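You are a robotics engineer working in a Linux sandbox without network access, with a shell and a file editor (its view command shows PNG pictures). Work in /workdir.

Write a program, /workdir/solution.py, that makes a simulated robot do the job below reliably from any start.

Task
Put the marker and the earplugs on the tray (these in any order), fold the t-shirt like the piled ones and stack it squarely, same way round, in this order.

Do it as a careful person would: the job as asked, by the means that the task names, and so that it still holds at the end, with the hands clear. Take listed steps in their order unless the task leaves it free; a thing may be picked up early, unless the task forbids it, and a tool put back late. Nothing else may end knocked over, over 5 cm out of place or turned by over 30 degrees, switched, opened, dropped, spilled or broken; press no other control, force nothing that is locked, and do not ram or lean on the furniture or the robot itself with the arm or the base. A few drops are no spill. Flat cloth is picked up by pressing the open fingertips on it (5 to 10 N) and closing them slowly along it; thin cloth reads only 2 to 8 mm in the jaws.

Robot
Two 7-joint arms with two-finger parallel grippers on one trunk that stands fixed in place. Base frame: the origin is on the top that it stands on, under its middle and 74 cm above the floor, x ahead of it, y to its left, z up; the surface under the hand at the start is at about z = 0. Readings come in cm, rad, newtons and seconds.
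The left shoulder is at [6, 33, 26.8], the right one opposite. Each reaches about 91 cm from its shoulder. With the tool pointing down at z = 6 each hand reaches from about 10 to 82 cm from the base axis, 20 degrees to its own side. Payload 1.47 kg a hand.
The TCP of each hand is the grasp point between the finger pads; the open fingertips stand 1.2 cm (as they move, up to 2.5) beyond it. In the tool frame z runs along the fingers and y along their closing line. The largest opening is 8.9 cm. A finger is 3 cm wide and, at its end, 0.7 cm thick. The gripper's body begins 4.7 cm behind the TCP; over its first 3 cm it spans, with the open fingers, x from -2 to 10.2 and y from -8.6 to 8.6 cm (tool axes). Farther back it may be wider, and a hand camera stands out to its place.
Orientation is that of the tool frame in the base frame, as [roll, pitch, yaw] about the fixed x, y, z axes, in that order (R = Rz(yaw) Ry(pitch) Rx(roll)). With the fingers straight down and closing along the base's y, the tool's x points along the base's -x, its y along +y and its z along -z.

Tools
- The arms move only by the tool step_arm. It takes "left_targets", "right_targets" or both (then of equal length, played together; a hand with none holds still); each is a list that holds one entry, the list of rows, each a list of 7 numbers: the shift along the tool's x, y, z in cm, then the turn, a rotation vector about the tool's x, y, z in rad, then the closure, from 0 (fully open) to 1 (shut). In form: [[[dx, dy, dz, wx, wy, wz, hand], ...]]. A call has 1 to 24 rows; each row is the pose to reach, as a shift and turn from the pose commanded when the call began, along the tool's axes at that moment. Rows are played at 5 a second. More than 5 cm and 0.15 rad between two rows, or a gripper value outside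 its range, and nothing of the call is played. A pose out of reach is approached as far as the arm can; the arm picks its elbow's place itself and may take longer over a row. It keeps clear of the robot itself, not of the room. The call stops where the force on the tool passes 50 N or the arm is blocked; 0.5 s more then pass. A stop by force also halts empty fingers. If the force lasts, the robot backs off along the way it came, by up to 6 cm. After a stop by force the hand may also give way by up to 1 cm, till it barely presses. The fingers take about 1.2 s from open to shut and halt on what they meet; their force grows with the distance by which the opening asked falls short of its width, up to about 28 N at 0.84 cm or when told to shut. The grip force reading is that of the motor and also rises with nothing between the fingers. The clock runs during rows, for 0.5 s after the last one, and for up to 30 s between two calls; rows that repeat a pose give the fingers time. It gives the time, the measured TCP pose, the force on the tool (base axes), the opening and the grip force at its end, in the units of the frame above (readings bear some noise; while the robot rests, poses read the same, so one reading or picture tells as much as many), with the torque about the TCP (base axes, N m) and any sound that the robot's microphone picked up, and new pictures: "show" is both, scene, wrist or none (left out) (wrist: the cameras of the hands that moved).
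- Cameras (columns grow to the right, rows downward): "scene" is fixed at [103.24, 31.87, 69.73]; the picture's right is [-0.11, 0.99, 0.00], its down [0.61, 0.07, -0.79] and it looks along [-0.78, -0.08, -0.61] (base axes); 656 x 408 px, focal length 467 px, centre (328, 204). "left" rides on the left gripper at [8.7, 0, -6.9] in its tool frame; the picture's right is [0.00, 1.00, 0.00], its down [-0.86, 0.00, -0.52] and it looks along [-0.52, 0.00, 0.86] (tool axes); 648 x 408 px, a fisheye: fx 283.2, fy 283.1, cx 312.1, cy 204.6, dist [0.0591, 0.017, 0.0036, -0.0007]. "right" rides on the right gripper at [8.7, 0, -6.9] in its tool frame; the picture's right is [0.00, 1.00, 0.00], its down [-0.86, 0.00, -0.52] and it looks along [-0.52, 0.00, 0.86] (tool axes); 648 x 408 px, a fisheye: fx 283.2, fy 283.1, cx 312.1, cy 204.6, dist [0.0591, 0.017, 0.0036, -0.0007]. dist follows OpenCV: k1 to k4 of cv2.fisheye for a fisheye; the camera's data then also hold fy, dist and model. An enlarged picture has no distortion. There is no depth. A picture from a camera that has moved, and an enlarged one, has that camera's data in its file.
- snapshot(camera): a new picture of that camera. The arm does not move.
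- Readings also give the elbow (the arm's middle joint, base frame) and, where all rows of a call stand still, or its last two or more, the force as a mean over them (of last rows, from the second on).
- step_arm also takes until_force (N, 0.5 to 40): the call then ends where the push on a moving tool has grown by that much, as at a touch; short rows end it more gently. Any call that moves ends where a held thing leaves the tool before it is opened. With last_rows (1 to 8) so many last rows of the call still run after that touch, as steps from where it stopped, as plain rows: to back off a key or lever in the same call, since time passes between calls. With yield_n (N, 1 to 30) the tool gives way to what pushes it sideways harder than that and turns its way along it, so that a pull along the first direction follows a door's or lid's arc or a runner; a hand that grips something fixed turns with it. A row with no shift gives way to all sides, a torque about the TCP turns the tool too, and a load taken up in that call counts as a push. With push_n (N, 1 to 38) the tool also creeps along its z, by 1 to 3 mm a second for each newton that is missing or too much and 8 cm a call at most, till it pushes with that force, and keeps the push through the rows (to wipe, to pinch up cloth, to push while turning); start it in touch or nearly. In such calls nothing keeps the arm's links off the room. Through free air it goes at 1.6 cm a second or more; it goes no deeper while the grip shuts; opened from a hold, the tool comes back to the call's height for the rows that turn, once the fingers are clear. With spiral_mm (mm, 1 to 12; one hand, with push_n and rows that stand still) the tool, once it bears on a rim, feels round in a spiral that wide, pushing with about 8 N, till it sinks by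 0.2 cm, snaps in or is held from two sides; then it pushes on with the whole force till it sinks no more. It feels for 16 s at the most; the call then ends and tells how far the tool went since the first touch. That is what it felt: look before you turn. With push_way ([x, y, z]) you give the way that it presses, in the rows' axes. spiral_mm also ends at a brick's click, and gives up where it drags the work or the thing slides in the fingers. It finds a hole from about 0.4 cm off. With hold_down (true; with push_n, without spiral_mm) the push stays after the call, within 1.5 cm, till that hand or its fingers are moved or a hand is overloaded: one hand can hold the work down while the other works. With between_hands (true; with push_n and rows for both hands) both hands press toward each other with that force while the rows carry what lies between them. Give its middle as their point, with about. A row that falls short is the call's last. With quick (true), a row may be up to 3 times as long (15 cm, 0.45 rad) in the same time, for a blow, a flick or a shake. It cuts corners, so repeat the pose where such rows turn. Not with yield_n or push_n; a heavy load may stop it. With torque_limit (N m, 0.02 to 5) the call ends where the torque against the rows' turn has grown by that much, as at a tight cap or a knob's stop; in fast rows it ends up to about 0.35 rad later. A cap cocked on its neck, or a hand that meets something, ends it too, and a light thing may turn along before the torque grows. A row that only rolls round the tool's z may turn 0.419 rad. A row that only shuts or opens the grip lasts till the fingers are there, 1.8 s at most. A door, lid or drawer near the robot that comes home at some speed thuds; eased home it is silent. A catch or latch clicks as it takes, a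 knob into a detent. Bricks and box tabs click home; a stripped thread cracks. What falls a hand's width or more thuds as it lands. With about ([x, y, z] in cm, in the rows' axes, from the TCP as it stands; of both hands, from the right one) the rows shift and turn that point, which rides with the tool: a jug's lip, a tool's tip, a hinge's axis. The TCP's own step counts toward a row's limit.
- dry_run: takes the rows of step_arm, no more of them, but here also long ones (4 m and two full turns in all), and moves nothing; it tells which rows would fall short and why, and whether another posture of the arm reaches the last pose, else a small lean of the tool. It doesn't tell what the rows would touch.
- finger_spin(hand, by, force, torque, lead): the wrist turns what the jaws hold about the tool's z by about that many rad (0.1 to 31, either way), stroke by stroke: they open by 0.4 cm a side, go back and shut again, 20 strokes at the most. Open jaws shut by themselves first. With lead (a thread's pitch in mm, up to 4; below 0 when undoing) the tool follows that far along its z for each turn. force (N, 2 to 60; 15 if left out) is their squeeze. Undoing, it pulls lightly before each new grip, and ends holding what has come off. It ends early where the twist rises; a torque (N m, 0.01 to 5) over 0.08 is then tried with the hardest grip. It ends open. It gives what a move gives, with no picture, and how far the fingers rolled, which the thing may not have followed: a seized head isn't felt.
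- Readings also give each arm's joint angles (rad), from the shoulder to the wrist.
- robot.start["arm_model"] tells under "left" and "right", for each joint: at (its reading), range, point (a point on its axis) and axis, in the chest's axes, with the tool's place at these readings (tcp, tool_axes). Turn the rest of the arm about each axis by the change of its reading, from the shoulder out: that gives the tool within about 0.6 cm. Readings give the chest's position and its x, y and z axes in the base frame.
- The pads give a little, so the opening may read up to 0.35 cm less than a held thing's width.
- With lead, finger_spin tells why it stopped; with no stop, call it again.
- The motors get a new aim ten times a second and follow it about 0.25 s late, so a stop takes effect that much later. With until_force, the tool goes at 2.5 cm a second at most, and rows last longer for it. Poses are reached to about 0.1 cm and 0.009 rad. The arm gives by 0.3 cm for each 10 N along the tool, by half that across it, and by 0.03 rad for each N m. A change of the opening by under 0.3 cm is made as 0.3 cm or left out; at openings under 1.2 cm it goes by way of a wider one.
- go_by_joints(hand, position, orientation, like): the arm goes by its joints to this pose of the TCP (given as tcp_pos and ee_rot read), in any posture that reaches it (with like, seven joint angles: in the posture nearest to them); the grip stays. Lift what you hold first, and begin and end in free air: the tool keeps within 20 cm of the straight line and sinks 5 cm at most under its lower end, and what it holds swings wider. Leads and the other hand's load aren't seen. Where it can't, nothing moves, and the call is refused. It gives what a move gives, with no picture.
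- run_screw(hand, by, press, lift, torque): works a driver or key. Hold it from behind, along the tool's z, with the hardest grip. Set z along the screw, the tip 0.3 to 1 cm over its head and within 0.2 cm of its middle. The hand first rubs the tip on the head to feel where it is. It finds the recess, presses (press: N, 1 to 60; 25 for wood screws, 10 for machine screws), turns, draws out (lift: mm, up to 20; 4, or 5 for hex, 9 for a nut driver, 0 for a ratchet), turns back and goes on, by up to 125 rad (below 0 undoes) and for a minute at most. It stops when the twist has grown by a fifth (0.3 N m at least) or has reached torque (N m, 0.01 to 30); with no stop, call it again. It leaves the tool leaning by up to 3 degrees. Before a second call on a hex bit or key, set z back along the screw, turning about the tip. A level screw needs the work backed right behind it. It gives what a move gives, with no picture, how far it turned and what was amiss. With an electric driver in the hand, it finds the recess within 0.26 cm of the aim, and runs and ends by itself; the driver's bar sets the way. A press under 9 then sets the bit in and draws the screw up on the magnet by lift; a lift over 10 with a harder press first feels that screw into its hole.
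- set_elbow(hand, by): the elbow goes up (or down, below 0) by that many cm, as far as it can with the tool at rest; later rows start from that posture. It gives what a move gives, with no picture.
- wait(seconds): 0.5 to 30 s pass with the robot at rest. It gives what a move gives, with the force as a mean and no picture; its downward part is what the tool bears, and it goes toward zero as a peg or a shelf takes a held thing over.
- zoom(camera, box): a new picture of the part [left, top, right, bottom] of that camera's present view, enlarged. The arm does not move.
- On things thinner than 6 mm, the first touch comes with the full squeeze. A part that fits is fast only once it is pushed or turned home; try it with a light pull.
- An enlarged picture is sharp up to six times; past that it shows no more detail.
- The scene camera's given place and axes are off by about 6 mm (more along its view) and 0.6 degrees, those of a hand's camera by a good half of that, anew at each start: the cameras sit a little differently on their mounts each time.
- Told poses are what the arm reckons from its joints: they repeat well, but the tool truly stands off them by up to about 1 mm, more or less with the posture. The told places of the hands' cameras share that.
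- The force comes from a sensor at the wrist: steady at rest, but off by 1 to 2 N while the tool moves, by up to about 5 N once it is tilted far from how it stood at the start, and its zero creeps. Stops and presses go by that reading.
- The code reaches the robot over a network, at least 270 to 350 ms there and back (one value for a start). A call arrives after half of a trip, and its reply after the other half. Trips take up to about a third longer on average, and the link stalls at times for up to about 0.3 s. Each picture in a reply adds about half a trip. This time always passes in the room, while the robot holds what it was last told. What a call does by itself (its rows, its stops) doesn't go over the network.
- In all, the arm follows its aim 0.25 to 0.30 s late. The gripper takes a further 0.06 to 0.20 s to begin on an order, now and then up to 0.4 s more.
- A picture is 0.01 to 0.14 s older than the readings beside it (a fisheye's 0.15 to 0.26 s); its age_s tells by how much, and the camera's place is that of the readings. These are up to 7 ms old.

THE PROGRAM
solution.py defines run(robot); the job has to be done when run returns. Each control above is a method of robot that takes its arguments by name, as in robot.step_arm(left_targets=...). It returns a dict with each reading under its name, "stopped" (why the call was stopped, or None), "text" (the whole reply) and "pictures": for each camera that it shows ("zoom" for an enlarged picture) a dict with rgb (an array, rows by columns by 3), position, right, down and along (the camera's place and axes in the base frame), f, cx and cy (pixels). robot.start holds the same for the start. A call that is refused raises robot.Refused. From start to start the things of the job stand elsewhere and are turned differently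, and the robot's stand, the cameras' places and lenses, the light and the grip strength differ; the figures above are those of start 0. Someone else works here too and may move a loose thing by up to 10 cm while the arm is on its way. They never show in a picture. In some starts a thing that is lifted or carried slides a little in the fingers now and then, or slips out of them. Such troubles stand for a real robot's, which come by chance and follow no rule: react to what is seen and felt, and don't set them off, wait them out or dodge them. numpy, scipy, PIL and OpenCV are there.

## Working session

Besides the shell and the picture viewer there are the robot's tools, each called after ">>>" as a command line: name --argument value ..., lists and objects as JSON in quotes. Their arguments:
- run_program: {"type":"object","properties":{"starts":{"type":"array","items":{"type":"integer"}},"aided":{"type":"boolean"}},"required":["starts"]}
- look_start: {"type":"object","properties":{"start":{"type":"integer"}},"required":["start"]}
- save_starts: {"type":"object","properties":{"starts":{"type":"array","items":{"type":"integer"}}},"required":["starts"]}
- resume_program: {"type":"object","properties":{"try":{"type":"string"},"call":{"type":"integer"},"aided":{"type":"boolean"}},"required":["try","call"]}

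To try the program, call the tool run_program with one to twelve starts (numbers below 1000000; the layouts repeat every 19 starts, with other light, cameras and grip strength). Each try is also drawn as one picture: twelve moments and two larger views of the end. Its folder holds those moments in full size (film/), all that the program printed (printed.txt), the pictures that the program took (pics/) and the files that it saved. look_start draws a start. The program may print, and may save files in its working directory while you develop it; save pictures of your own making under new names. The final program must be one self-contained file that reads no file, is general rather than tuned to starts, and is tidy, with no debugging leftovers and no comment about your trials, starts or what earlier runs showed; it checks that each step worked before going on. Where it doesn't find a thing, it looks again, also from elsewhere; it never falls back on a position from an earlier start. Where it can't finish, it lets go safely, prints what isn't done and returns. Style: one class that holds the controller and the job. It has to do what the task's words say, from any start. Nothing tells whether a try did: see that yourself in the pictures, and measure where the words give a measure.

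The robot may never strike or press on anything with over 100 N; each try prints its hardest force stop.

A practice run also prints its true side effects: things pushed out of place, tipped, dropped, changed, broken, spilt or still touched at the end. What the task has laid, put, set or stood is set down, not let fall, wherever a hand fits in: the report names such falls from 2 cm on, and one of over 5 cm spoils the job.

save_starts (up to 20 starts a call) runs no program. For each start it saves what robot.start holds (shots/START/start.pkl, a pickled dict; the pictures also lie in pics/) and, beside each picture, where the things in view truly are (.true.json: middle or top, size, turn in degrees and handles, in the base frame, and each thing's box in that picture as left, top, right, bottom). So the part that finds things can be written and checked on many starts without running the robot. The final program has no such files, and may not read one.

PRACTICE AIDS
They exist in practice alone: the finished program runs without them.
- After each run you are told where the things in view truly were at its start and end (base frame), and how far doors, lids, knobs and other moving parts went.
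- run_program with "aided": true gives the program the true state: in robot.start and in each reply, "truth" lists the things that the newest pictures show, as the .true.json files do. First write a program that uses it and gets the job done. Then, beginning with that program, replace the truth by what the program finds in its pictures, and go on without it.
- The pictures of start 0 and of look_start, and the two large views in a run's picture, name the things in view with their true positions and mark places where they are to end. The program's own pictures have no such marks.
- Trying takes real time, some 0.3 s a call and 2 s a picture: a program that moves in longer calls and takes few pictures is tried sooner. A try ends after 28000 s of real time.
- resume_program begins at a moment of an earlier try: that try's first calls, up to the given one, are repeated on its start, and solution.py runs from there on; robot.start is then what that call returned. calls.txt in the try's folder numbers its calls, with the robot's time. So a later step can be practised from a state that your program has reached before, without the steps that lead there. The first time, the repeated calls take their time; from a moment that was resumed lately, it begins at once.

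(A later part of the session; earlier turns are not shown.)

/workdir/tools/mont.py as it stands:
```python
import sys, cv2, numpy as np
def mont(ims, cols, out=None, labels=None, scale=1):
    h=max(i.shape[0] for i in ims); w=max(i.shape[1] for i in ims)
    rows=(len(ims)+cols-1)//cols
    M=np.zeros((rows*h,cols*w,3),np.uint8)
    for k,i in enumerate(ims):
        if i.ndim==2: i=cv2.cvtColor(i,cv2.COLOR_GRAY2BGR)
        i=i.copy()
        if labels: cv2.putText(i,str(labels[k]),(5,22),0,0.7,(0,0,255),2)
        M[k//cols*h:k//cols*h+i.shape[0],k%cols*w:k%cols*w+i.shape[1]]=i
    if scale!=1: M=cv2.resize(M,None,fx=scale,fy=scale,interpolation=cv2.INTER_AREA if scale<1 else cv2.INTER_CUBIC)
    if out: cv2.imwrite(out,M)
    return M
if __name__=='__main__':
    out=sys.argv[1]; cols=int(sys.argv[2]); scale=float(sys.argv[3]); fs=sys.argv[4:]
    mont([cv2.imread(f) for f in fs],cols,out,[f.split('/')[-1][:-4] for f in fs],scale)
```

View /workdir/view/a.png

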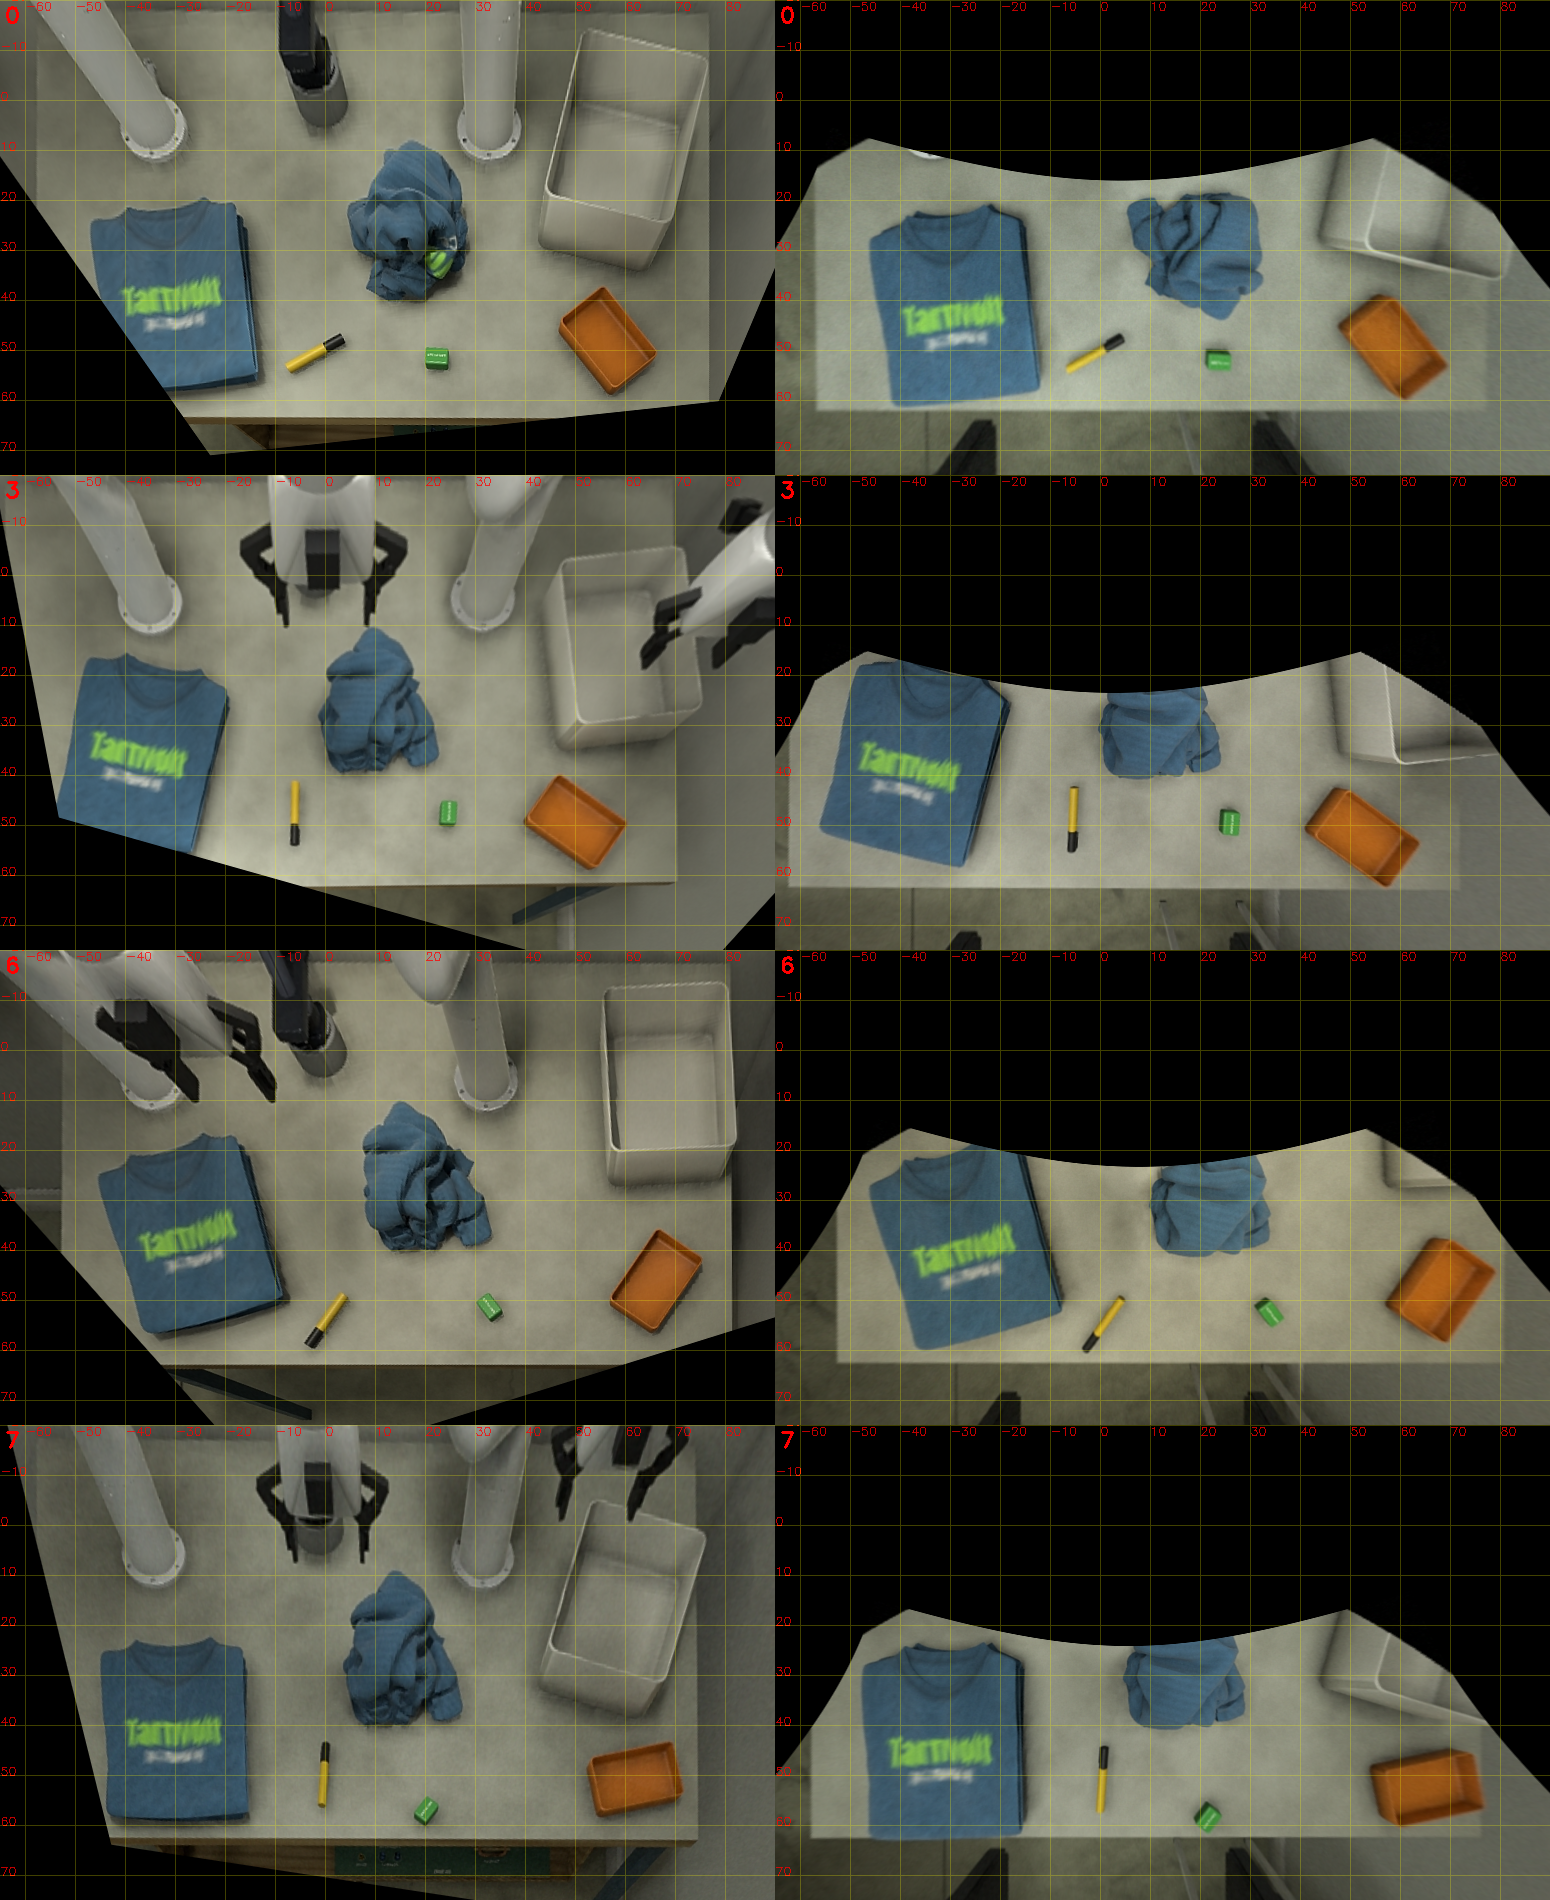

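```bash
cd /workdir && cat > tools/base.py <<'E'
import time
import numpy as np, cv2
from scipy.spatial.transform import Rotation as Rot, Slerp

def down(yaw=0.0, tilt=0.0):
    """fingers down; yaw (deg) about base z; tilt (deg) swings the fingers toward the yaw direction"""
    return Rot.from_euler('z',yaw,degrees=True)*Rot.from_euler('y',-tilt,degrees=True)*Rot.from_matrix(np.diag([-1.,1,-1]))

class Base:
    def __init__(s, robot):
        s.r=robot; s.last=robot.start; s.grip={}
        for h in ('left','right'):
            s.grip[h]=0.0 if s.last[h+'_gripper_width']>4 else 1.0
        s.t0=time.time()
    def pos(s,h): return np.array(s.last[h+'_tcp_pos'],float)
    def rot(s,h): return Rot.from_euler('xyz',s.last[h+'_ee_rot'])
    def log(s,*a):
        L=s.last
        print(f"[t={L['t']:.1f} real={time.time()-s.t0:.0f}]",*a,'| L',L['left_tcp_pos'],L['left_gripper_width'],L['left_ft_force'],'R',L['right_tcp_pos'],L['right_gripper_width'],L['right_ft_force'],L['stopped'],flush=True)
    def play(s,paths,show=None,**kw):
        n=max(len(p) for p in paths.values())
        for a in range(0,n,24):
            args={}
            for h,p in paths.items():
                p=p+[p[-1]]*(n-len(p))
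                P,R=s.pos(h),s.rot(h)
                args[h+'_targets']=[[[*map(float,R.inv().apply(q-P)),*map(float,(R.inv()*r).as_rotvec()),float(g)] for q,r,g in p[a:a+24]]]
                s.grip[h]=p[a:a+24][-1][2]
            if show and a+24>=n: args['show']=show
            s.last=s.r.step_arm(**args,**kw)
            if s.last['stopped']: break
        return s.last
    def move(s,left=None,right=None,step=4.0,turn=0.13,hold=0,show=None,**kw):
        """each hand: list of (pos,rot,grip) waypoints (None keeps)"""
        W={}
        for h,w in (('left',left),('right',right)):
            if w is None: continue
            if isinstance(w,tuple): w=[w]
            cur=(s.pos(h),s.rot(h),s.grip[h]); L=[cur]
            for q in w:
                q=list(q)+[None]*(3-len(q))
                cur=(cur[0] if q[0] is None else np.array(q[0],float),cur[1] if q[1] is None else q[1],cur[2] if q[2] is None else q[2]); L.append(cur)
            W[h]=L
        m=max(len(L) for L in W.values())
        for h in W: W[h]+= [W[h][-1]]*(m-len(W[h]))
        paths={h:[] for h in W}
        for k in range(1,m):
            n=1
            for L in W.values():
                n=max(n,int(np.ceil(np.linalg.norm(L[k][0]-L[k-1][0])/step)),int(np.ceil((L[k-1][1].inv()*L[k][1]).magnitude()/turn)))
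            for h,L in W.items():
                rv=(L[k-1][1].inv()*L[k][1]).as_rotvec()
                for i in range(1,n+1):
                    f=i/n
                    paths[h].append((L[k-1][0]*(1-f)+L[k][0]*f,L[k-1][1]*Rot.from_rotvec(rv*f),L[k-1][2]*(1-f)+L[k][2]*f))
        for h in paths: paths[h]+=[paths[h][-1]]*hold
        return s.play(paths,show=show,**kw)
    def one(s,h,*w,**kw): return s.move(**{h:list(w)},**kw)
    def snap(s,c): return s.r.snapshot(camera=c)['pictures'][c]
E
cat > exp.py <<'E'
def run(robot):
    b=Base(robot)
    b.log('start')
    b.move(left=([30,45,40],down()),right=([40,-30,35],down()),show='both'); b.log('look')
    print(b.last['text'])
    b.move(left=([29,18,20],down()),right=([30,-20,50],down()))
    b.log('above')
    b.one('left',([29,18,7],),until_force=5); b.log('down')
    print(b.last['text'])
    b.one('left',(None,None,1.0)); b.log('closed')
    b.one('left',([38,15,45],),show='both'); b.log('lifted')
    print(b.last['text'])
    b.one('left',([42,15,75],down(-30,60)),show='both'); b.log('lifted')
    print(b.last['text'])
    print(b.last.get('truth'))
E
cat tools/base.py exp.py > solution.py
```

```text
(no output)
```

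>>> run_program --starts '[0]' --aided true

```text
start 0: the program ran to its end; ended at 22 s after 6 calls; force stops 0; side effects: work tee is still touched; picture: runs/002_start0/film.png
truly, at the start (base frame, cm): marker middle [50.3, -1.1, 0.8], turned 120.0 degrees; tray middle [48.5, 55.9, 1.4], turned -141.0 degrees; earplugs middle [51.5, 22.8, 1.0], turned -93.0 degrees; blue t-shirt middle [28.9, 18.5, 4.1], its own corners (two of the hem, then the upper outer ends) [[19.4, 17.2, 0.9], [29.7, 20.7, 0.1], [20.3, 7.8, 0.8], [21.3, 24.9, 0.1]], the middle of its top edge [39.5, 15.0, 0.4], 12% lying open; washing basket middle [16.8, 56.8, 4.5], turned 167.0 degrees
truly, at the end (base frame, cm): marker middle [50.3, -1.1, 0.8], turned 120.0 degrees; tray middle [48.5, 55.9, 1.4], turned -141.0 degrees; earplugs middle [51.5, 22.8, 1.0], turned -93.0 degrees; blue t-shirt middle [45.4, 14.6, 62.1], its own corners (two of the hem, then the upper outer ends) [[36.4, 13.6, 49.1], [48.8, 12.7, 66.2], [48.0, 8.8, 50.0], [42.7, 16.3, 38.5]], the middle of its top edge [46.8, 13.0, 47.0], 7% lying open
2, -19.93, 49.99] 8.89 [-0.2, 0.0, 0.0] None
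[t=18.4 real=128] lifted | L [38.11, 15.09, 44.98] 1.48 [0.0, 0.0, -1.3] R [30.02, -19.93, 50.0] 8.89 [0.0, -0.1, 0.1] None
t: 18.4
left_tcp_pos: [38.11, 15.09, 44.98]
left_ee_rot: [3.142, -0.003, -3.138]
left_ft_force: [0.0, 0.0, -1.3]
left_torque: [0.04, -0.01, -0.02]
left_gripper_width: 1.48
left_grasp_force: 27.1
left_joint angles: [-1.267, -0.904, 0.838, 1.616, 0.737, 2.094, 2.906]
left_elbow: [3.49, 11.93, 47.68]
right_tcp_pos: [30.02, -19.93, 50.0]
right_ee_rot: [-3.141, 0.0, 3.142]
right_ft_force: [0.0, -0.1, 0.1]
right_torque: [0.01, -0.01, 0.0]
right_gripper_width: 8.89
right_grasp_force: 0.1
right_joint angles: [0.682, -0.503, -0.103, 1.698, -0.054, 1.943, -2.569]
right_elbow: [-1.1, -39.4, 55.0]
left joints allow a turn about the tool's z of: [6.283, -0.524]
chest position: [-0.0, -0.01, 26.8]
chest axes: [[1.0, 0.0, 0.0], [0.0, 1.0, 0.0], [0.0, 0.0, 1.0]]
[t=21.5 real=167] lifted | L [41.91, 14.92, 74.96] 1.43 [-0.3, -0.7, -2.0] R [30.02, -19.93, 49.99] 8.89 [-0.1, -0.3, 0.1] None
t: 21.5
left_tcp_pos: [41.91, 14.92, 74.96]
left_ee_rot: [-3.138, 1.044, 2.622]
left_ft_force: [-0.3, -0.7, -2.0]
left_torque: [0.01, -0.03, 0.24]
left_gripper_width: 1.43
left_grasp_force: 26.2
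left_joint angles: [-1.061, -0.702, 0.431, 1.377, 1.182, 1.587, 2.546]
left_elbow: [0.5, 18.59, 52.29]
right_tcp_pos: [30.02, -19.93, 49.99]
right_ee_rot: [-3.141, 0.0, 3.142]
right_ft_force: [-0.1, -0.3, 0.1]
right_torque: [0.04, -0.02, 0.0]
right_gripper_width: 8.89
right_grasp_force: 0.1
right_joint angles: [0.682, -0.503, -0.105, 1.698, -0.054, 1.943, -2.569]
right_elbow: [-1.1, -39.4, 55.0]
left joints allow a turn about the tool's z of: [5.934, -0.524]
chest position: [-0.0, -0.01, 26.8]
chest axes: [[1.0, 0.0, 0.0], [0.0, 1.0, 0.0], [0.0, 0.0, 1.0]]
[{'name': 'marker', 'centre': [50.3, -1.1, 0.8], 'size': [12.4, 2.0, 1.7], 'yaw': 120.0, 'tilt': 34, 'foot_top_z': [-0.5, 2.0]}, {'name': 'tray', 'centre': [48.5, 55.9, 1.4], 'size': [17.0, 11.0, 2.8], 'yaw': -141.0, 'tilt': 0, 'foot_top_z': [0.0, 2.8]}, {'name': 'earplugs', 'centre': [51.5, 22.8, 1.0], 'size': [4.5, 3.2, 2.0], 'yaw': -93.0, 'tilt': 0, 'foot_top_z': [0.0, 2.0]}, {'name': 'blue t-shirt', 'centre': [45.6, 14.6, 62.2], 'corners': [[53.0, 19.6, 49.4], [37.4, 22.4, 49.4], [36.0, 12.7, 58.9], [54.1, 8.6, 49.8]], 'top_z': 82.7, 'own_corners': [[36.7, 13.5, 49.2], [48.9, 12.7, 66.2], [48.6, 8.8, 50.0], [43.2, 16.8, 38.5]], 'lies_open': 0.07, 'neck': [47.6, 12.9, 47.1]}]
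```

```bash
cd /workdir && ls -R runs | head -60; cat runs/002_start0/calls.txt | cut -c1-200; grep '^\[t' runs/002_start0/printed.txt
```

```text
runs:
002_start0

runs/002_start0:
calls.txt
film
film.png
pics
printed.txt
solution.py

runs/002_start0/film:
00_0s.png
01_0s.png
02_3s.png
03_3s.png
04_12s.png
05_12s.png
06_18s.png
07_18s.png
08_21s.png
09_21s.png
10_22s.png
11_22s.png

runs/002_start0/pics:
000_left.json
000_left.png
000_right.json
000_right.png
000_scene.json
000_scene.png
001_left.json
001_left.png
001_right.json
001_right.png
001_scene.json
001_scene.png
006_left.json
006_left.png
006_scene.json
006_scene.png
007_left.json
007_left.png
007_scene.json
007_scene.png
1 2.7 s step_arm
2 6.1 s step_arm
3 12.4 s step_arm
4 15.5 s step_arm
5 18.4 s step_arm
6 21.5 s step_arm
[t=0.0 real=0] start | L [40.65, 47.57, 36.76] 8.89 [0.0, 0.0, 0.0] R [31.78, 3.97, 37.45] 8.89 [0.0, 0.0, 0.0] None
[t=2.7 real=6] look | L [29.99, 45.0, 40.04] 8.89 [0.2, -0.1, 0.0] R [39.99, -30.06, 34.92] 8.89 [0.0, 0.0, 0.1] None
[t=6.1 real=9] above | L [29.03, 17.95, 19.92] 8.89 [0.1, 0.1, 0.2] R [30.0, -19.9, 50.01] 8.89 [-0.3, -0.1, 0.2] None
[t=12.4 real=39] down | L [28.99, 18.06, 7.08] 8.89 [-0.1, -0.1, 0.9] R [30.02, -19.93, 49.99] 8.89 [-0.1, -0.1, 0.0] None
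[t=15.5 real=86] closed | L [29.01, 17.98, 7.12] 1.51 [0.1, -0.4, 1.1] R [30.02, -19.93, 49.99] 8.89 [-0.2, 0.0, 0.0] None
[t=18.4 real=128] lifted | L [38.11, 15.09, 44.98] 1.48 [0.0, 0.0, -1.3] R [30.02, -19.93, 50.0] 8.89 [0.0, -0.1, 0.1] None
[t=21.5 real=167] lifted | L [41.91, 14.92, 74.96] 1.43 [-0.3, -0.7, -2.0] R [30.02, -19.93, 49.99] 8.89 [-0.1, -0.3, 0.1] None
```

View /workdir/runs/002_start0/film.png

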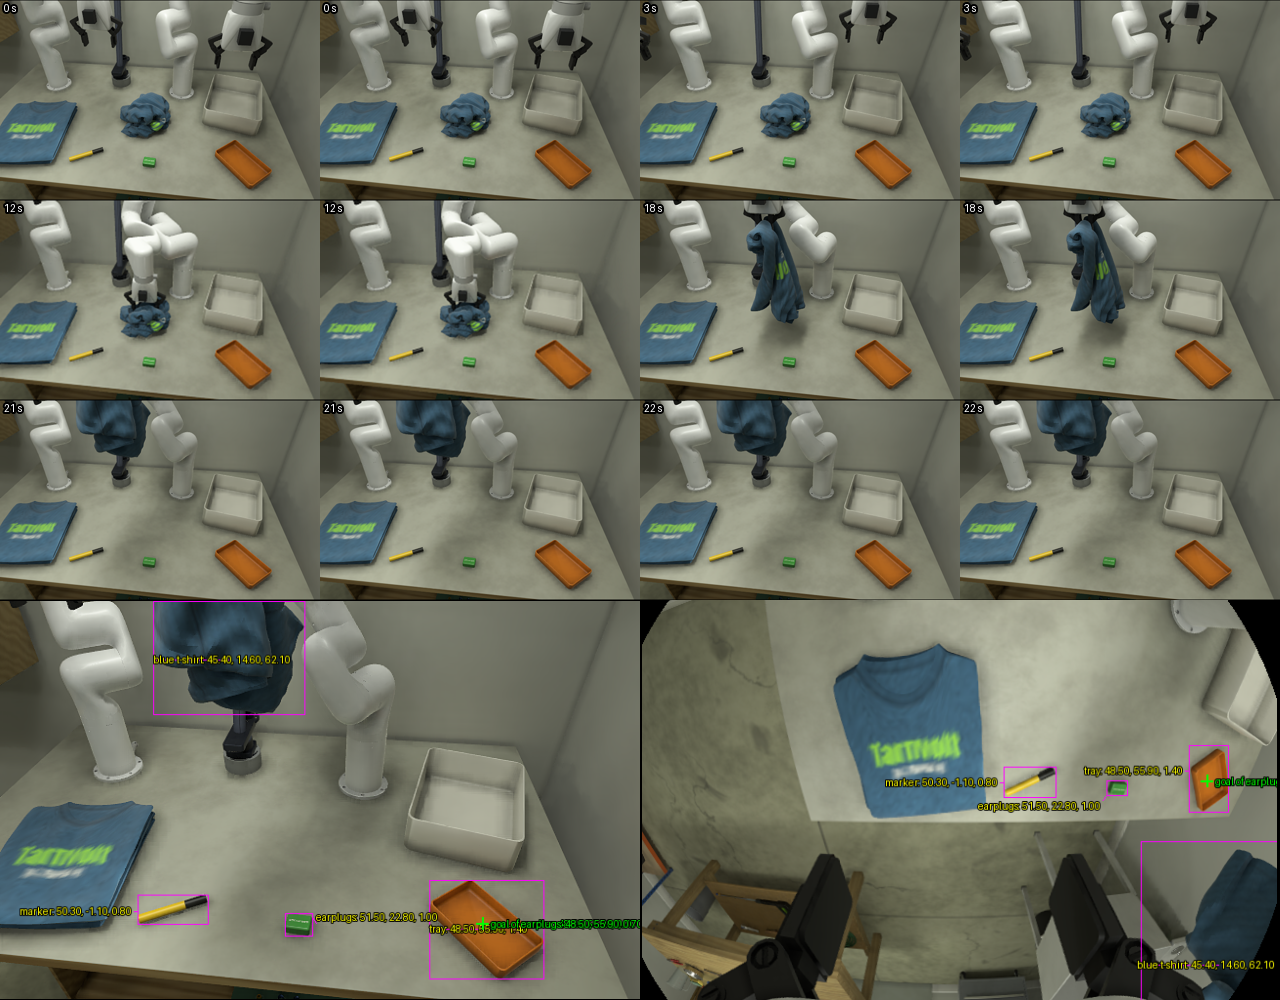

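```bash
cd /workdir && python3 -c "import mujoco; print(mujoco.__version__)"; cat >> tools/base.py <<'E'

def aim(fwd, up):
    """tool z along fwd; tool x (camera side) toward up"""
    z=np.array(fwd,float); z/=np.linalg.norm(z); x=np.array(up,float); x-=z*(x@z); x/=np.linalg.norm(x)
    return Rot.from_matrix(np.stack([x,np.cross(z,x),z],1))
def shirt(b):
    for t in b.last.get('truth',[]):
        if 'shirt' in t['name']: return t
E
cat > exp.py <<'E'
def run(robot):
    b=Base(robot)
    k={40.65:0,35.52:1,34.59:2,39.58:3}[robot.start['left_tcp_pos'][0]]
    T=shirt(b); c=np.array(T['centre'])
    b.log('start',k,time.time())
    b.move(left=([c[0],c[1]+10,25],down(0,-25)),right=([40,-30,25],down(0,-25)),show='wrist'); b.log('look')
    if k<2:
        robot.zoom(camera='left',box=[100,20,400,300]); robot.zoom(camera='right',box=[130,0,500,330])
    P=[T['neck'],T['own_corners'][2],T['own_corners'][2],T['neck']][k]
    P=np.array(P); d=c-P; d[2]=0; d/=np.linalg.norm(d); P=P+d*1.0
    yaw=(np.degrees(np.arctan2(d[1],d[0]))+90)%180-90
    b.move(left=([P[0],P[1],18],down(yaw),0.4),right=([35,-35,45],aim([0.2,1,-0.3],[0,0,1])))
    b.one('left',([P[0],P[1],4],)); b.log('above')
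    b.one('left',([P[0],P[1],0],),until_force=6); b.log('down')
    b.one('left',(None,None,1.0)); b.log('closed')
    b.one('left',([38,15,40],down(-30,20)),([42,15,88],down(-30,90)),hold=2,show='both',step=4.9); b.log('lifted',time.time())
    b.snap('right')
    print(shirt(b))
E
cat tools/base.py exp.py > solution.py
```

```text
3.10.0
```

>>> run_program --starts '[0,1,2,3]' --aided true

```text
start 0: the program ran to its end; ended at 21 s after 9 calls; force stops 0; side effects: work tee is still touched; picture: runs/003_start0/film.png
truly, at the start (base frame, cm): marker middle [50.3, -1.1, 0.8], turned 120.0 degrees; tray middle [48.5, 55.9, 1.4], turned -141.0 degrees; earplugs middle [51.5, 22.8, 1.0], turned -93.0 degrees; blue t-shirt middle [28.9, 18.5, 4.1], its own corners (two of the hem, then the upper outer ends) [[19.4, 17.2, 0.9], [29.7, 20.7, 0.1], [20.3, 7.8, 0.8], [21.3, 24.9, 0.1]], the middle of its top edge [39.5, 15.0, 0.4], 12% lying open; washing basket middle [16.8, 56.8, 4.5], turned 167.0 degrees
truly, at the end (base frame, cm): marker middle [50.3, -1.1, 0.8], turned 120.0 degrees; tray middle [48.5, 55.9, 1.4], turned -141.0 degrees; earplugs middle [51.5, 22.8, 1.0], turned -93.0 degrees; blue t-shirt middle [41.7, 16.1, 64.3], its own corners (two of the hem, then the upper outer ends) [[38.3, 8.5, 50.7], [42.4, 19.0, 62.5], [43.2, 9.1, 51.3], [36.1, 21.3, 40.3]], the middle of its top edge [52.1, 10.8, 52.0], 9% lying open; folded work shirt middle [40.1, -26.9, 2.9], turned 97.0 degrees; folded work shirt middle [38.7, -28.2, 0.9], turned 95.0 degrees
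[t=0.0 real=0] start 0 1798148717.2832193 | L [40.65, 47.57, 36.76] 8.89 [0.0, 0.0, 0.0] R [31.78, 3.97, 37.45] 8.89 [0.0, 0.0, 0.0] None
[t=3.5 real=6] look | L [28.9, 28.49, 24.98] 8.89 [0.1, 0.3, 0.3] R [39.96, -29.95, 24.91] 8.89 [-0.7, 0.9, -0.2] None
[t=10.7 real=26] above | L [38.56, 15.4, 4.02] 5.33 [0.4, -0.1, 1.9] R [35.04, -35.06, 45.02] 8.89 [0.2, 0.8, 0.5] None
[t=12.3 real=45] down | L [38.64, 15.28, 3.34] 5.33 [0.5, -0.2, 3.6] R [35.03, -35.08, 45.03] 8.89 [0.3, 0.8, 0.4] stopped in row 1 (left hand): the force on the tool changed by as much as was asked; the commanded pose now lies on the row's line, as far along as the tool got
[t=14.8 real=80] closed | L [38.77, 15.34, 3.44] 0.81 [0.7, 1.3, 9.1] R [35.04, -35.07, 45.03] 8.89 [0.1, 0.7, 0.6] None
[t=19.8 real=134] lifted 1798148851.0870912 | L [41.96, 15.44, 87.79] 0.73 [-0.1, 0.0, -1.0] R [35.04, -35.08, 45.02] 8.89 [0.5, 0.7, 0.5] None
{'name': 'blue t-shirt', 'centre': [41.4, 15.8, 64.4], 'corners': [[53.5, 12.0, 52.0], [44.8, 26.9, 44.8], [29.6, 15.1, 51.5], [45.2, 6.1, 53.5]], 'top_z': 88.5, 'own_corners': [[38.0, 7.8, 50.9], [42.0, 18.7, 62.5], [43.1, 8.7, 51.5], [34.9, 20.4, 40.4]], 'lies_open': 0.09, 'neck': [52.2, 11.0, 52.0]}

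start 1: the program ran to its end; ended at 19 s after 9 calls; force stops 0; side effects: none; picture: runs/003_start1/film.png
truly, at the start (base frame, cm): marker middle [49.2, 2.7, 0.8], turned 92.0 degrees; tray middle [43.0, 60.0, 1.4], turned -160.0 degrees; earplugs middle [48.4, 28.4, 1.0], turned 168.0 degrees; blue t-shirt middle [30.1, 15.5, 4.1], its own corners (two of the hem, then the upper outer ends) [[39.6, 16.8, 0.9], [29.3, 13.3, 0.1], [38.7, 26.2, 0.8], [37.7, 9.0, 0.1]], the middle of its top edge [19.5, 19.0, 0.4], 12% lying open; washing basket middle [11.5, 59.3, 4.5], turned 178.0 degrees; folded work shirt middle [35.9, -28.2, 2.9], turned 85.0 degrees
truly, at the end (base frame, cm): marker middle [49.2, 2.7, 0.8], turned 92.0 degrees; tray middle [43.0, 60.0, 1.4], turned -160.0 degrees; earplugs middle [48.4, 28.4, 1.0], turned 168.0 degrees; blue t-shirt middle [30.1, 15.5, 4.1], its own corners (two of the hem, then the upper outer ends) [[39.6, 16.8, 0.9], [29.3, 13.3, 0.1], [38.7, 26.2, 0.8], [37.7, 9.0, 0.1]], the middle of its top edge [19.5, 19.0, 0.4], 12% lying open; folded work shirt middle [35.9, -28.2, 2.9], turned 85.0 degrees; folded work shirt middle [34.3, -27.9, 0.9], turned 82.0 degrees
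[t=0.0 real=0] start 1 1798148716.4054677 | L [35.52, 39.89, 32.5] 8.88 [0.0, 0.0, 0.0] R [38.94, 4.26, 32.91] 8.88 [0.0, 0.0, 0.0] None
[t=3.3 real=6] look | L [30.04, 25.5, 25.01] 8.88 [0.3, -0.1, 0.0] R [40.0, -29.94, 24.96] 8.88 [0.1, 0.0, 0.1] None
[t=9.5 real=16] above | L [37.74, 25.57, 17.89] 5.36 [0.0, -0.1, 0.1] R [35.07, -34.94, 45.05] 8.88 [0.0, 0.6, 0.0] None
[t=10.6 real=18] down | L [37.79, 25.66, 17.48] 5.36 [-0.2, -0.1, 0.3] R [35.07, -34.94, 45.05] 8.88 [0.1, 0.3, 0.2] None
[t=12.4 real=20] closed | L [37.8, 25.66, 17.48] 0.0 [-0.2, -0.1, 0.2] R [35.07, -34.94, 45.05] 8.88 [-0.2, 0.5, 0.1] None
[t=17.9 real=29] lifted 1798148745.2983088 | L [42.12, 15.16, 88.04] 0.0 [0.1, -0.4, -0.6] R [35.07, -34.94, 45.05] 8.88 [0.0, 0.5, 0.2] None
{'name': 'blue t-shirt', 'centre': [30.1, 15.5, 4.1], 'corners': [[40.2, 9.1, 0.8], [37.7, 28.4, 0.9], [19.8, 22.6, 0.9], [23.6, 7.0, 5.8]], 'top_z': 13.1, 'own_corners': [[39.6, 16.8, 0.9], [29.3, 13.3, 0.1], [38.7, 26.2, 0.8], [37.7, 9.0, 0.1]], 'lies_open': 0.12, 'neck': [19.5, 19.0, 0.4]}

start 2: the program ran to its end; ended at 17 s after 7 calls; force stops 0; side effects: none; picture: runs/003_start2/film.png
truly, at the start (base frame, cm): marker middle [48.6, 2.9, 0.8], turned -93.0 degrees; tray middle [47.8, 55.6, 1.4], turned 130.0 degrees; earplugs middle [53.2, 25.8, 1.0], turned -56.0 degrees; blue t-shirt middle [28.9, 18.5, 4.1], its own corners (two of the hem, then the upper outer ends) [[19.4, 17.2, 0.9], [29.7, 20.7, 0.1], [20.3, 7.8, 0.8], [21.3, 24.9, 0.1]], the middle of its top edge [39.5, 15.0, 0.4], 12% lying open; washing basket middle [15.2, 56.9, 4.5], turned 163.0 degrees
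truly, at the end (base frame, cm): marker middle [48.6, 2.9, 0.8], turned -93.0 degrees; tray middle [47.8, 55.6, 1.4], turned 130.0 degrees; earplugs middle [53.2, 25.8, 1.0], turned -56.0 degrees; blue t-shirt middle [28.9, 18.5, 4.1], its own corners (two of the hem, then the upper outer ends) [[19.4, 17.2, 0.9], [29.7, 20.7, 0.1], [20.3, 7.8, 0.8], [21.3, 24.9, 0.1]], the middle of its top edge [39.5, 15.0, 0.4], 12% lying open; folded work shirt middle [39.4, -31.5, 2.9], turned 81.0 degrees; folded work shirt middle [37.8, -31.6, 0.9], turned 78.0 degrees
[t=0.0 real=0] start 2 1798148716.129019 | L [34.59, 52.33, 38.94] 8.88 [0.0, 0.0, 0.0] R [45.45, 8.84, 29.21] 8.88 [0.0, 0.0, 0.0] None
[t=3.5 real=6] look | L [28.87, 28.53, 25.03] 8.88 [0.0, 0.1, 0.0] R [40.06, -29.92, 24.98] 8.88 [0.1, 0.3, -0.3] None
[t=7.8 real=11] above | L [25.62, 20.36, 21.76] 5.32 [0.0, 0.1, 0.0] R [37.77, -32.26, 34.34] 8.88 [-0.2, 0.1, 0.0] None
[t=8.9 real=12] down | L [25.62, 20.36, 21.77] 5.32 [-0.1, 0.0, 0.1] R [37.77, -32.26, 34.34] 8.88 [-0.1, 0.1, 0.0] None
[t=10.8 real=14] closed | L [25.62, 20.36, 21.76] 0.0 [0.0, -0.1, 0.0] R [37.77, -32.26, 34.34] 8.88 [-0.1, 0.2, 0.0] None
[t=15.8 real=22] lifted 1798148738.4527822 | L [41.99, 14.7, 88.02] 0.0 [-0.5, -0.1, -0.2] R [37.77, -32.26, 34.34] 8.88 [-0.1, 0.2, -0.2] None
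{'name': 'blue t-shirt', 'centre': [28.9, 18.5, 4.1], 'corners': [[39.2, 11.4, 0.9], [35.4, 27.0, 5.8], [18.8, 24.9, 0.8], [21.4, 5.5, 0.9]], 'top_z': 13.1, 'own_corners': [[19.4, 17.2, 0.9], [29.7, 20.7, 0.1], [20.3, 7.8, 0.8], [21.3, 24.9, 0.1]], 'lies_open': 0.12, 'neck': [39.5, 15.0, 0.4]}

start 3: the program ran to its end; ended at 16 s after 7 calls; force stops 0; side effects: work tee is still touched; pressed on wally- with the arm or base; picture: runs/003_start3/film.png
truly, at the start (base frame, cm): marker middle [48.2, -4.8, 0.8], turned -2.0 degrees; tray middle [51.0, 50.3, 1.4], turned -126.0 degrees; earplugs middle [48.7, 25.5, 1.0], turned -4.0 degrees; blue t-shirt middle [30.1, 10.5, 4.1], its own corners (two of the hem, then the upper outer ends) [[39.6, 11.8, 0.9], [29.3, 8.3, 0.1], [38.7, 21.2, 0.8], [37.7, 4.0, 0.1]], the middle of its top edge [19.5, 14.0, 0.4], 12% lying open; washing basket middle [20.1, 57.1, 4.5], turned -174.0 degrees
truly, at the end (base frame, cm): marker middle [48.2, -4.8, 0.8], turned -2.0 degrees; tray middle [51.0, 50.3, 1.4], turned -126.0 degrees; earplugs middle [48.7, 25.5, 1.0], turned -4.0 degrees; blue t-shirt middle [29.9, 10.4, 4.0], its own corners (two of the hem, then the upper outer ends) [[39.6, 11.9, 0.9], [29.3, 8.2, 0.1], [38.4, 21.7, 0.7], [37.8, 4.0, 0.1]], the middle of its top edge [19.5, 14.4, 0.4], 12% lying open; folded work shirt middle [36.1, -34.1, 2.9], turned 76.0 degrees; folded work shirt middle [34.6, -34.6, 0.9], turned 74.0 degrees; washing basket middle [20.1, 57.1, 4.5], turned -174.0 degrees
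[t=0.0 real=0] start 3 1798148717.4894474 | L [39.58, 50.42, 29.9] 8.88 [0.0, 0.0, 0.0] R [39.1, 2.57, 36.66] 8.88 [0.0, 0.0, 0.0] None
[t=3.3 real=6] look | L [30.12, 20.54, 24.95] 8.88 [-0.2, 0.1, 0.2] R [40.02, -29.92, 25.06] 8.88 [0.3, -0.7, 0.5] None
[t=9.9 real=23] above | L [20.73, 13.88, 5.19] 5.32 [-0.3, 0.3, 1.7] R [36.97, -33.12, 37.72] 8.88 [-1.5, -0.2, 3.4] None
[t=10.9 real=37] down | L [20.74, 13.9, 5.19] 5.32 [-0.3, 0.4, 1.5] R [36.97, -33.13, 37.71] 8.88 [-1.5, -0.1, 3.5] None
[t=13.4 real=70] closed | L [20.74, 13.88, 5.17] 0.64 [-0.9, 0.0, 1.5] R [36.97, -33.13, 37.71] 8.88 [-1.6, -0.1, 3.4] None
[t=15.1 real=90] lifted 1798148807.3683705 | L [23.53, 14.01, 11.03] 0.64 [1.1, 4.9, 8.7] R [36.98, -33.11, 37.71] 8.88 [-1.5, 0.1, 3.2] stopped in row 3 (left hand): the arm was blocked (upper arm on something outside); the commanded pose is now the measured one
{'name': 'blue t-shirt', 'centre': [29.9, 10.4, 4.0], 'corners': [[40.3, 4.1, 0.8], [37.2, 23.8, 0.9], [19.9, 17.3, 0.3], [22.6, 1.7, 5.7]], 'top_z': 14.4, 'own_corners': [[39.7, 11.9, 0.9], [29.3, 8.2, 0.1], [38.4, 21.7, 0.7], [37.8, 4.0, 0.1]], 'lies_open': 0.12, 'neck': [19.5, 14.4, 0.4]}
```

```bash
cd /workdir; ls runs; cat runs/00[3-6]*/printed.txt | cut -c1-330
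```

```text
002_start0
003_start0
003_start1
003_start2
003_start3
[t=0.0 real=0] start 0 1798148717.2832193 | L [40.65, 47.57, 36.76] 8.89 [0.0, 0.0, 0.0] R [31.78, 3.97, 37.45] 8.89 [0.0, 0.0, 0.0] None
[t=3.5 real=6] look | L [28.9, 28.49, 24.98] 8.89 [0.1, 0.3, 0.3] R [39.96, -29.95, 24.91] 8.89 [-0.7, 0.9, -0.2] None
[t=10.7 real=26] above | L [38.56, 15.4, 4.02] 5.33 [0.4, -0.1, 1.9] R [35.04, -35.06, 45.02] 8.89 [0.2, 0.8, 0.5] None
[t=12.3 real=45] down | L [38.64, 15.28, 3.34] 5.33 [0.5, -0.2, 3.6] R [35.03, -35.08, 45.03] 8.89 [0.3, 0.8, 0.4] stopped in row 1 (left hand): the force on the tool changed by as much as was asked; the commanded pose now lies on the row's line, as far along as the tool got
[t=14.8 real=80] closed | L [38.77, 15.34, 3.44] 0.81 [0.7, 1.3, 9.1] R [35.04, -35.07, 45.03] 8.89 [0.1, 0.7, 0.6] None
[t=19.8 real=134] lifted 1798148851.0870912 | L [41.96, 15.44, 87.79] 0.73 [-0.1, 0.0, -1.0] R [35.04, -35.08, 45.02] 8.89 [0.5, 0.7, 0.5] None
{'name': 'blue t-shirt', 'centre': [41.4, 15.8, 64.4], 'corners': [[53.5, 12.0, 52.0], [44.8, 26.9, 44.8], [29.6, 15.1, 51.5], [45.2, 6.1, 53.5]], 'top_z': 88.5, 'own_corners': [[38.0, 7.8, 50.9], [42.0, 18.7, 62.5], [43.1, 8.7, 51.5], [34.9, 20.4, 40.4]], 'lies_open': 0.09, 'neck': [52.2, 11.0, 52.0]}
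[t=0.0 real=0] start 1 1798148716.4054677 | L [35.52, 39.89, 32.5] 8.88 [0.0, 0.0, 0.0] R [38.94, 4.26, 32.91] 8.88 [0.0, 0.0, 0.0] None
[t=3.3 real=6] look | L [30.04, 25.5, 25.01] 8.88 [0.3, -0.1, 0.0] R [40.0, -29.94, 24.96] 8.88 [0.1, 0.0, 0.1] None
[t=9.5 real=16] above | L [37.74, 25.57, 17.89] 5.36 [0.0, -0.1, 0.1] R [35.07, -34.94, 45.05] 8.88 [0.0, 0.6, 0.0] None
[t=10.6 real=18] down | L [37.79, 25.66, 17.48] 5.36 [-0.2, -0.1, 0.3] R [35.07, -34.94, 45.05] 8.88 [0.1, 0.3, 0.2] None
[t=12.4 real=20] closed | L [37.8, 25.66, 17.48] 0.0 [-0.2, -0.1, 0.2] R [35.07, -34.94, 45.05] 8.88 [-0.2, 0.5, 0.1] None
[t=17.9 real=29] lifted 1798148745.2983088 | L [42.12, 15.16, 88.04] 0.0 [0.1, -0.4, -0.6] R [35.07, -34.94, 45.05] 8.88 [0.0, 0.5, 0.2] None
{'name': 'blue t-shirt', 'centre': [30.1, 15.5, 4.1], 'corners': [[40.2, 9.1, 0.8], [37.7, 28.4, 0.9], [19.8, 22.6, 0.9], [23.6, 7.0, 5.8]], 'top_z': 13.1, 'own_corners': [[39.6, 16.8, 0.9], [29.3, 13.3, 0.1], [38.7, 26.2, 0.8], [37.7, 9.0, 0.1]], 'lies_open': 0.12, 'neck': [19.5, 19.0, 0.4]}
[t=0.0 real=0] start 2 1798148716.129019 | L [34.59, 52.33, 38.94] 8.88 [0.0, 0.0, 0.0] R [45.45, 8.84, 29.21] 8.88 [0.0, 0.0, 0.0] None
[t=3.5 real=6] look | L [28.87, 28.53, 25.03] 8.88 [0.0, 0.1, 0.0] R [40.06, -29.92, 24.98] 8.88 [0.1, 0.3, -0.3] None
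[t=7.8 real=11] above | L [25.62, 20.36, 21.76] 5.32 [0.0, 0.1, 0.0] R [37.77, -32.26, 34.34] 8.88 [-0.2, 0.1, 0.0] None
[t=8.9 real=12] down | L [25.62, 20.36, 21.77] 5.32 [-0.1, 0.0, 0.1] R [37.77, -32.26, 34.34] 8.88 [-0.1, 0.1, 0.0] None
[t=10.8 real=14] closed | L [25.62, 20.36, 21.76] 0.0 [0.0, -0.1, 0.0] R [37.77, -32.26, 34.34] 8.88 [-0.1, 0.2, 0.0] None
[t=15.8 real=22] lifted 1798148738.4527822 | L [41.99, 14.7, 88.02] 0.0 [-0.5, -0.1, -0.2] R [37.77, -32.26, 34.34] 8.88 [-0.1, 0.2, -0.2] None
{'name': 'blue t-shirt', 'centre': [28.9, 18.5, 4.1], 'corners': [[39.2, 11.4, 0.9], [35.4, 27.0, 5.8], [18.8, 24.9, 0.8], [21.4, 5.5, 0.9]], 'top_z': 13.1, 'own_corners': [[19.4, 17.2, 0.9], [29.7, 20.7, 0.1], [20.3, 7.8, 0.8], [21.3, 24.9, 0.1]], 'lies_open': 0.12, 'neck': [39.5, 15.0, 0.4]}
[t=0.0 real=0] start 3 1798148717.4894474 | L [39.58, 50.42, 29.9] 8.88 [0.0, 0.0, 0.0] R [39.1, 2.57, 36.66] 8.88 [0.0, 0.0, 0.0] None
[t=3.3 real=6] look | L [30.12, 20.54, 24.95] 8.88 [-0.2, 0.1, 0.2] R [40.02, -29.92, 25.06] 8.88 [0.3, -0.7, 0.5] None
[t=9.9 real=23] above | L [20.73, 13.88, 5.19] 5.32 [-0.3, 0.3, 1.7] R [36.97, -33.12, 37.72] 8.88 [-1.5, -0.2, 3.4] None
[t=10.9 real=37] down | L [20.74, 13.9, 5.19] 5.32 [-0.3, 0.4, 1.5] R [36.97, -33.13, 37.71] 8.88 [-1.5, -0.1, 3.5] None
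[t=13.4 real=70] closed | L [20.74, 13.88, 5.17] 0.64 [-0.9, 0.0, 1.5] R [36.97, -33.13, 37.71] 8.88 [-1.6, -0.1, 3.4] None
[t=15.1 real=90] lifted 1798148807.3683705 | L [23.53, 14.01, 11.03] 0.64 [1.1, 4.9, 8.7] R [36.98, -33.11, 37.71] 8.88 [-1.5, 0.1, 3.2] stopped in row 3 (left hand): the arm was blocked (upper arm on something outside); the commanded pose is now the measured one
{'name': 'blue t-shirt', 'centre': [29.9, 10.4, 4.0], 'corners': [[40.3, 4.1, 0.8], [37.2, 23.8, 0.9], [19.9, 17.3, 0.3], [22.6, 1.7, 5.7]], 'top_z': 14.4, 'own_corners': [[39.7, 11.9, 0.9], [29.3, 8.2, 0.1], [38.4, 21.7, 0.7], [37.8, 4.0, 0.1]], 'lies_open': 0.12, 'neck': [19.5, 14.4, 0.4]}
```

```bash
cd /workdir; ls runs/003_start0/pics runs/003_start1/pics | grep png | tr '\n' ' '; cat runs/003_start0/pics/002*json; python3 tools/mont.py view/a.png 3 1 runs/003_start0/pics/00[1-3]*png runs/003_start1/pics/002*png runs/003_start0/pics/009*png
```

```text
000_left.png 000_right.png 000_scene.png 001_left.png 001_right.png 002_zoom.png 003_zoom.png 010_left.png 010_scene.png 011_right.png 000_left.png 000_right.png 000_scene.png 001_left.png 001_right.png 002_zoom.png 003_zoom.png 009_left.png 009_scene.png 010_right.png {"position": [23.88, 28.53, 34.98], "right": [0.0004, 1.0, -0.0022], "down": [0.9942, -0.0001, 0.1085], "along": [0.1085, -0.0023, -0.9941], "f": 471.2, "cx": 477.7, "cy": 435.0, "age_s": 0.219}[ WARN:0@0.056] global loadsave.cpp:275 findDecoder imread_('runs/003_start0/pics/009*png'): can't open/read file: check file path/integrity
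Traceback (most recent call last):
  File "/workdir/tools/mont.py", line 16, in <module>
    mont([cv2.imread(f) for f in fs],cols,out,[f.split('/')[-1][:-4] for f in fs],scale)
    ~~~~^^^^^^^^^^^^^^^^^^^^^^^^^^^^^^^^^^^^^^^^^^^^^^^^^^^^^^^^^^^^^^^^^^^^^^^^^^^^^^^^
  File "/workdir/tools/mont.py", line 3, in mont
    h=max(i.shape[0] for i in ims); w=max(i.shape[1] for i in ims)
  File "/workdir/tools/mont.py", line 3, in <genexpr>
    h=max(i.shape[0] for i in ims); w=max(i.shape[1] for i in ims)
          ^^^^^^^
AttributeError: 'NoneType' object has no attribute 'shape'
```

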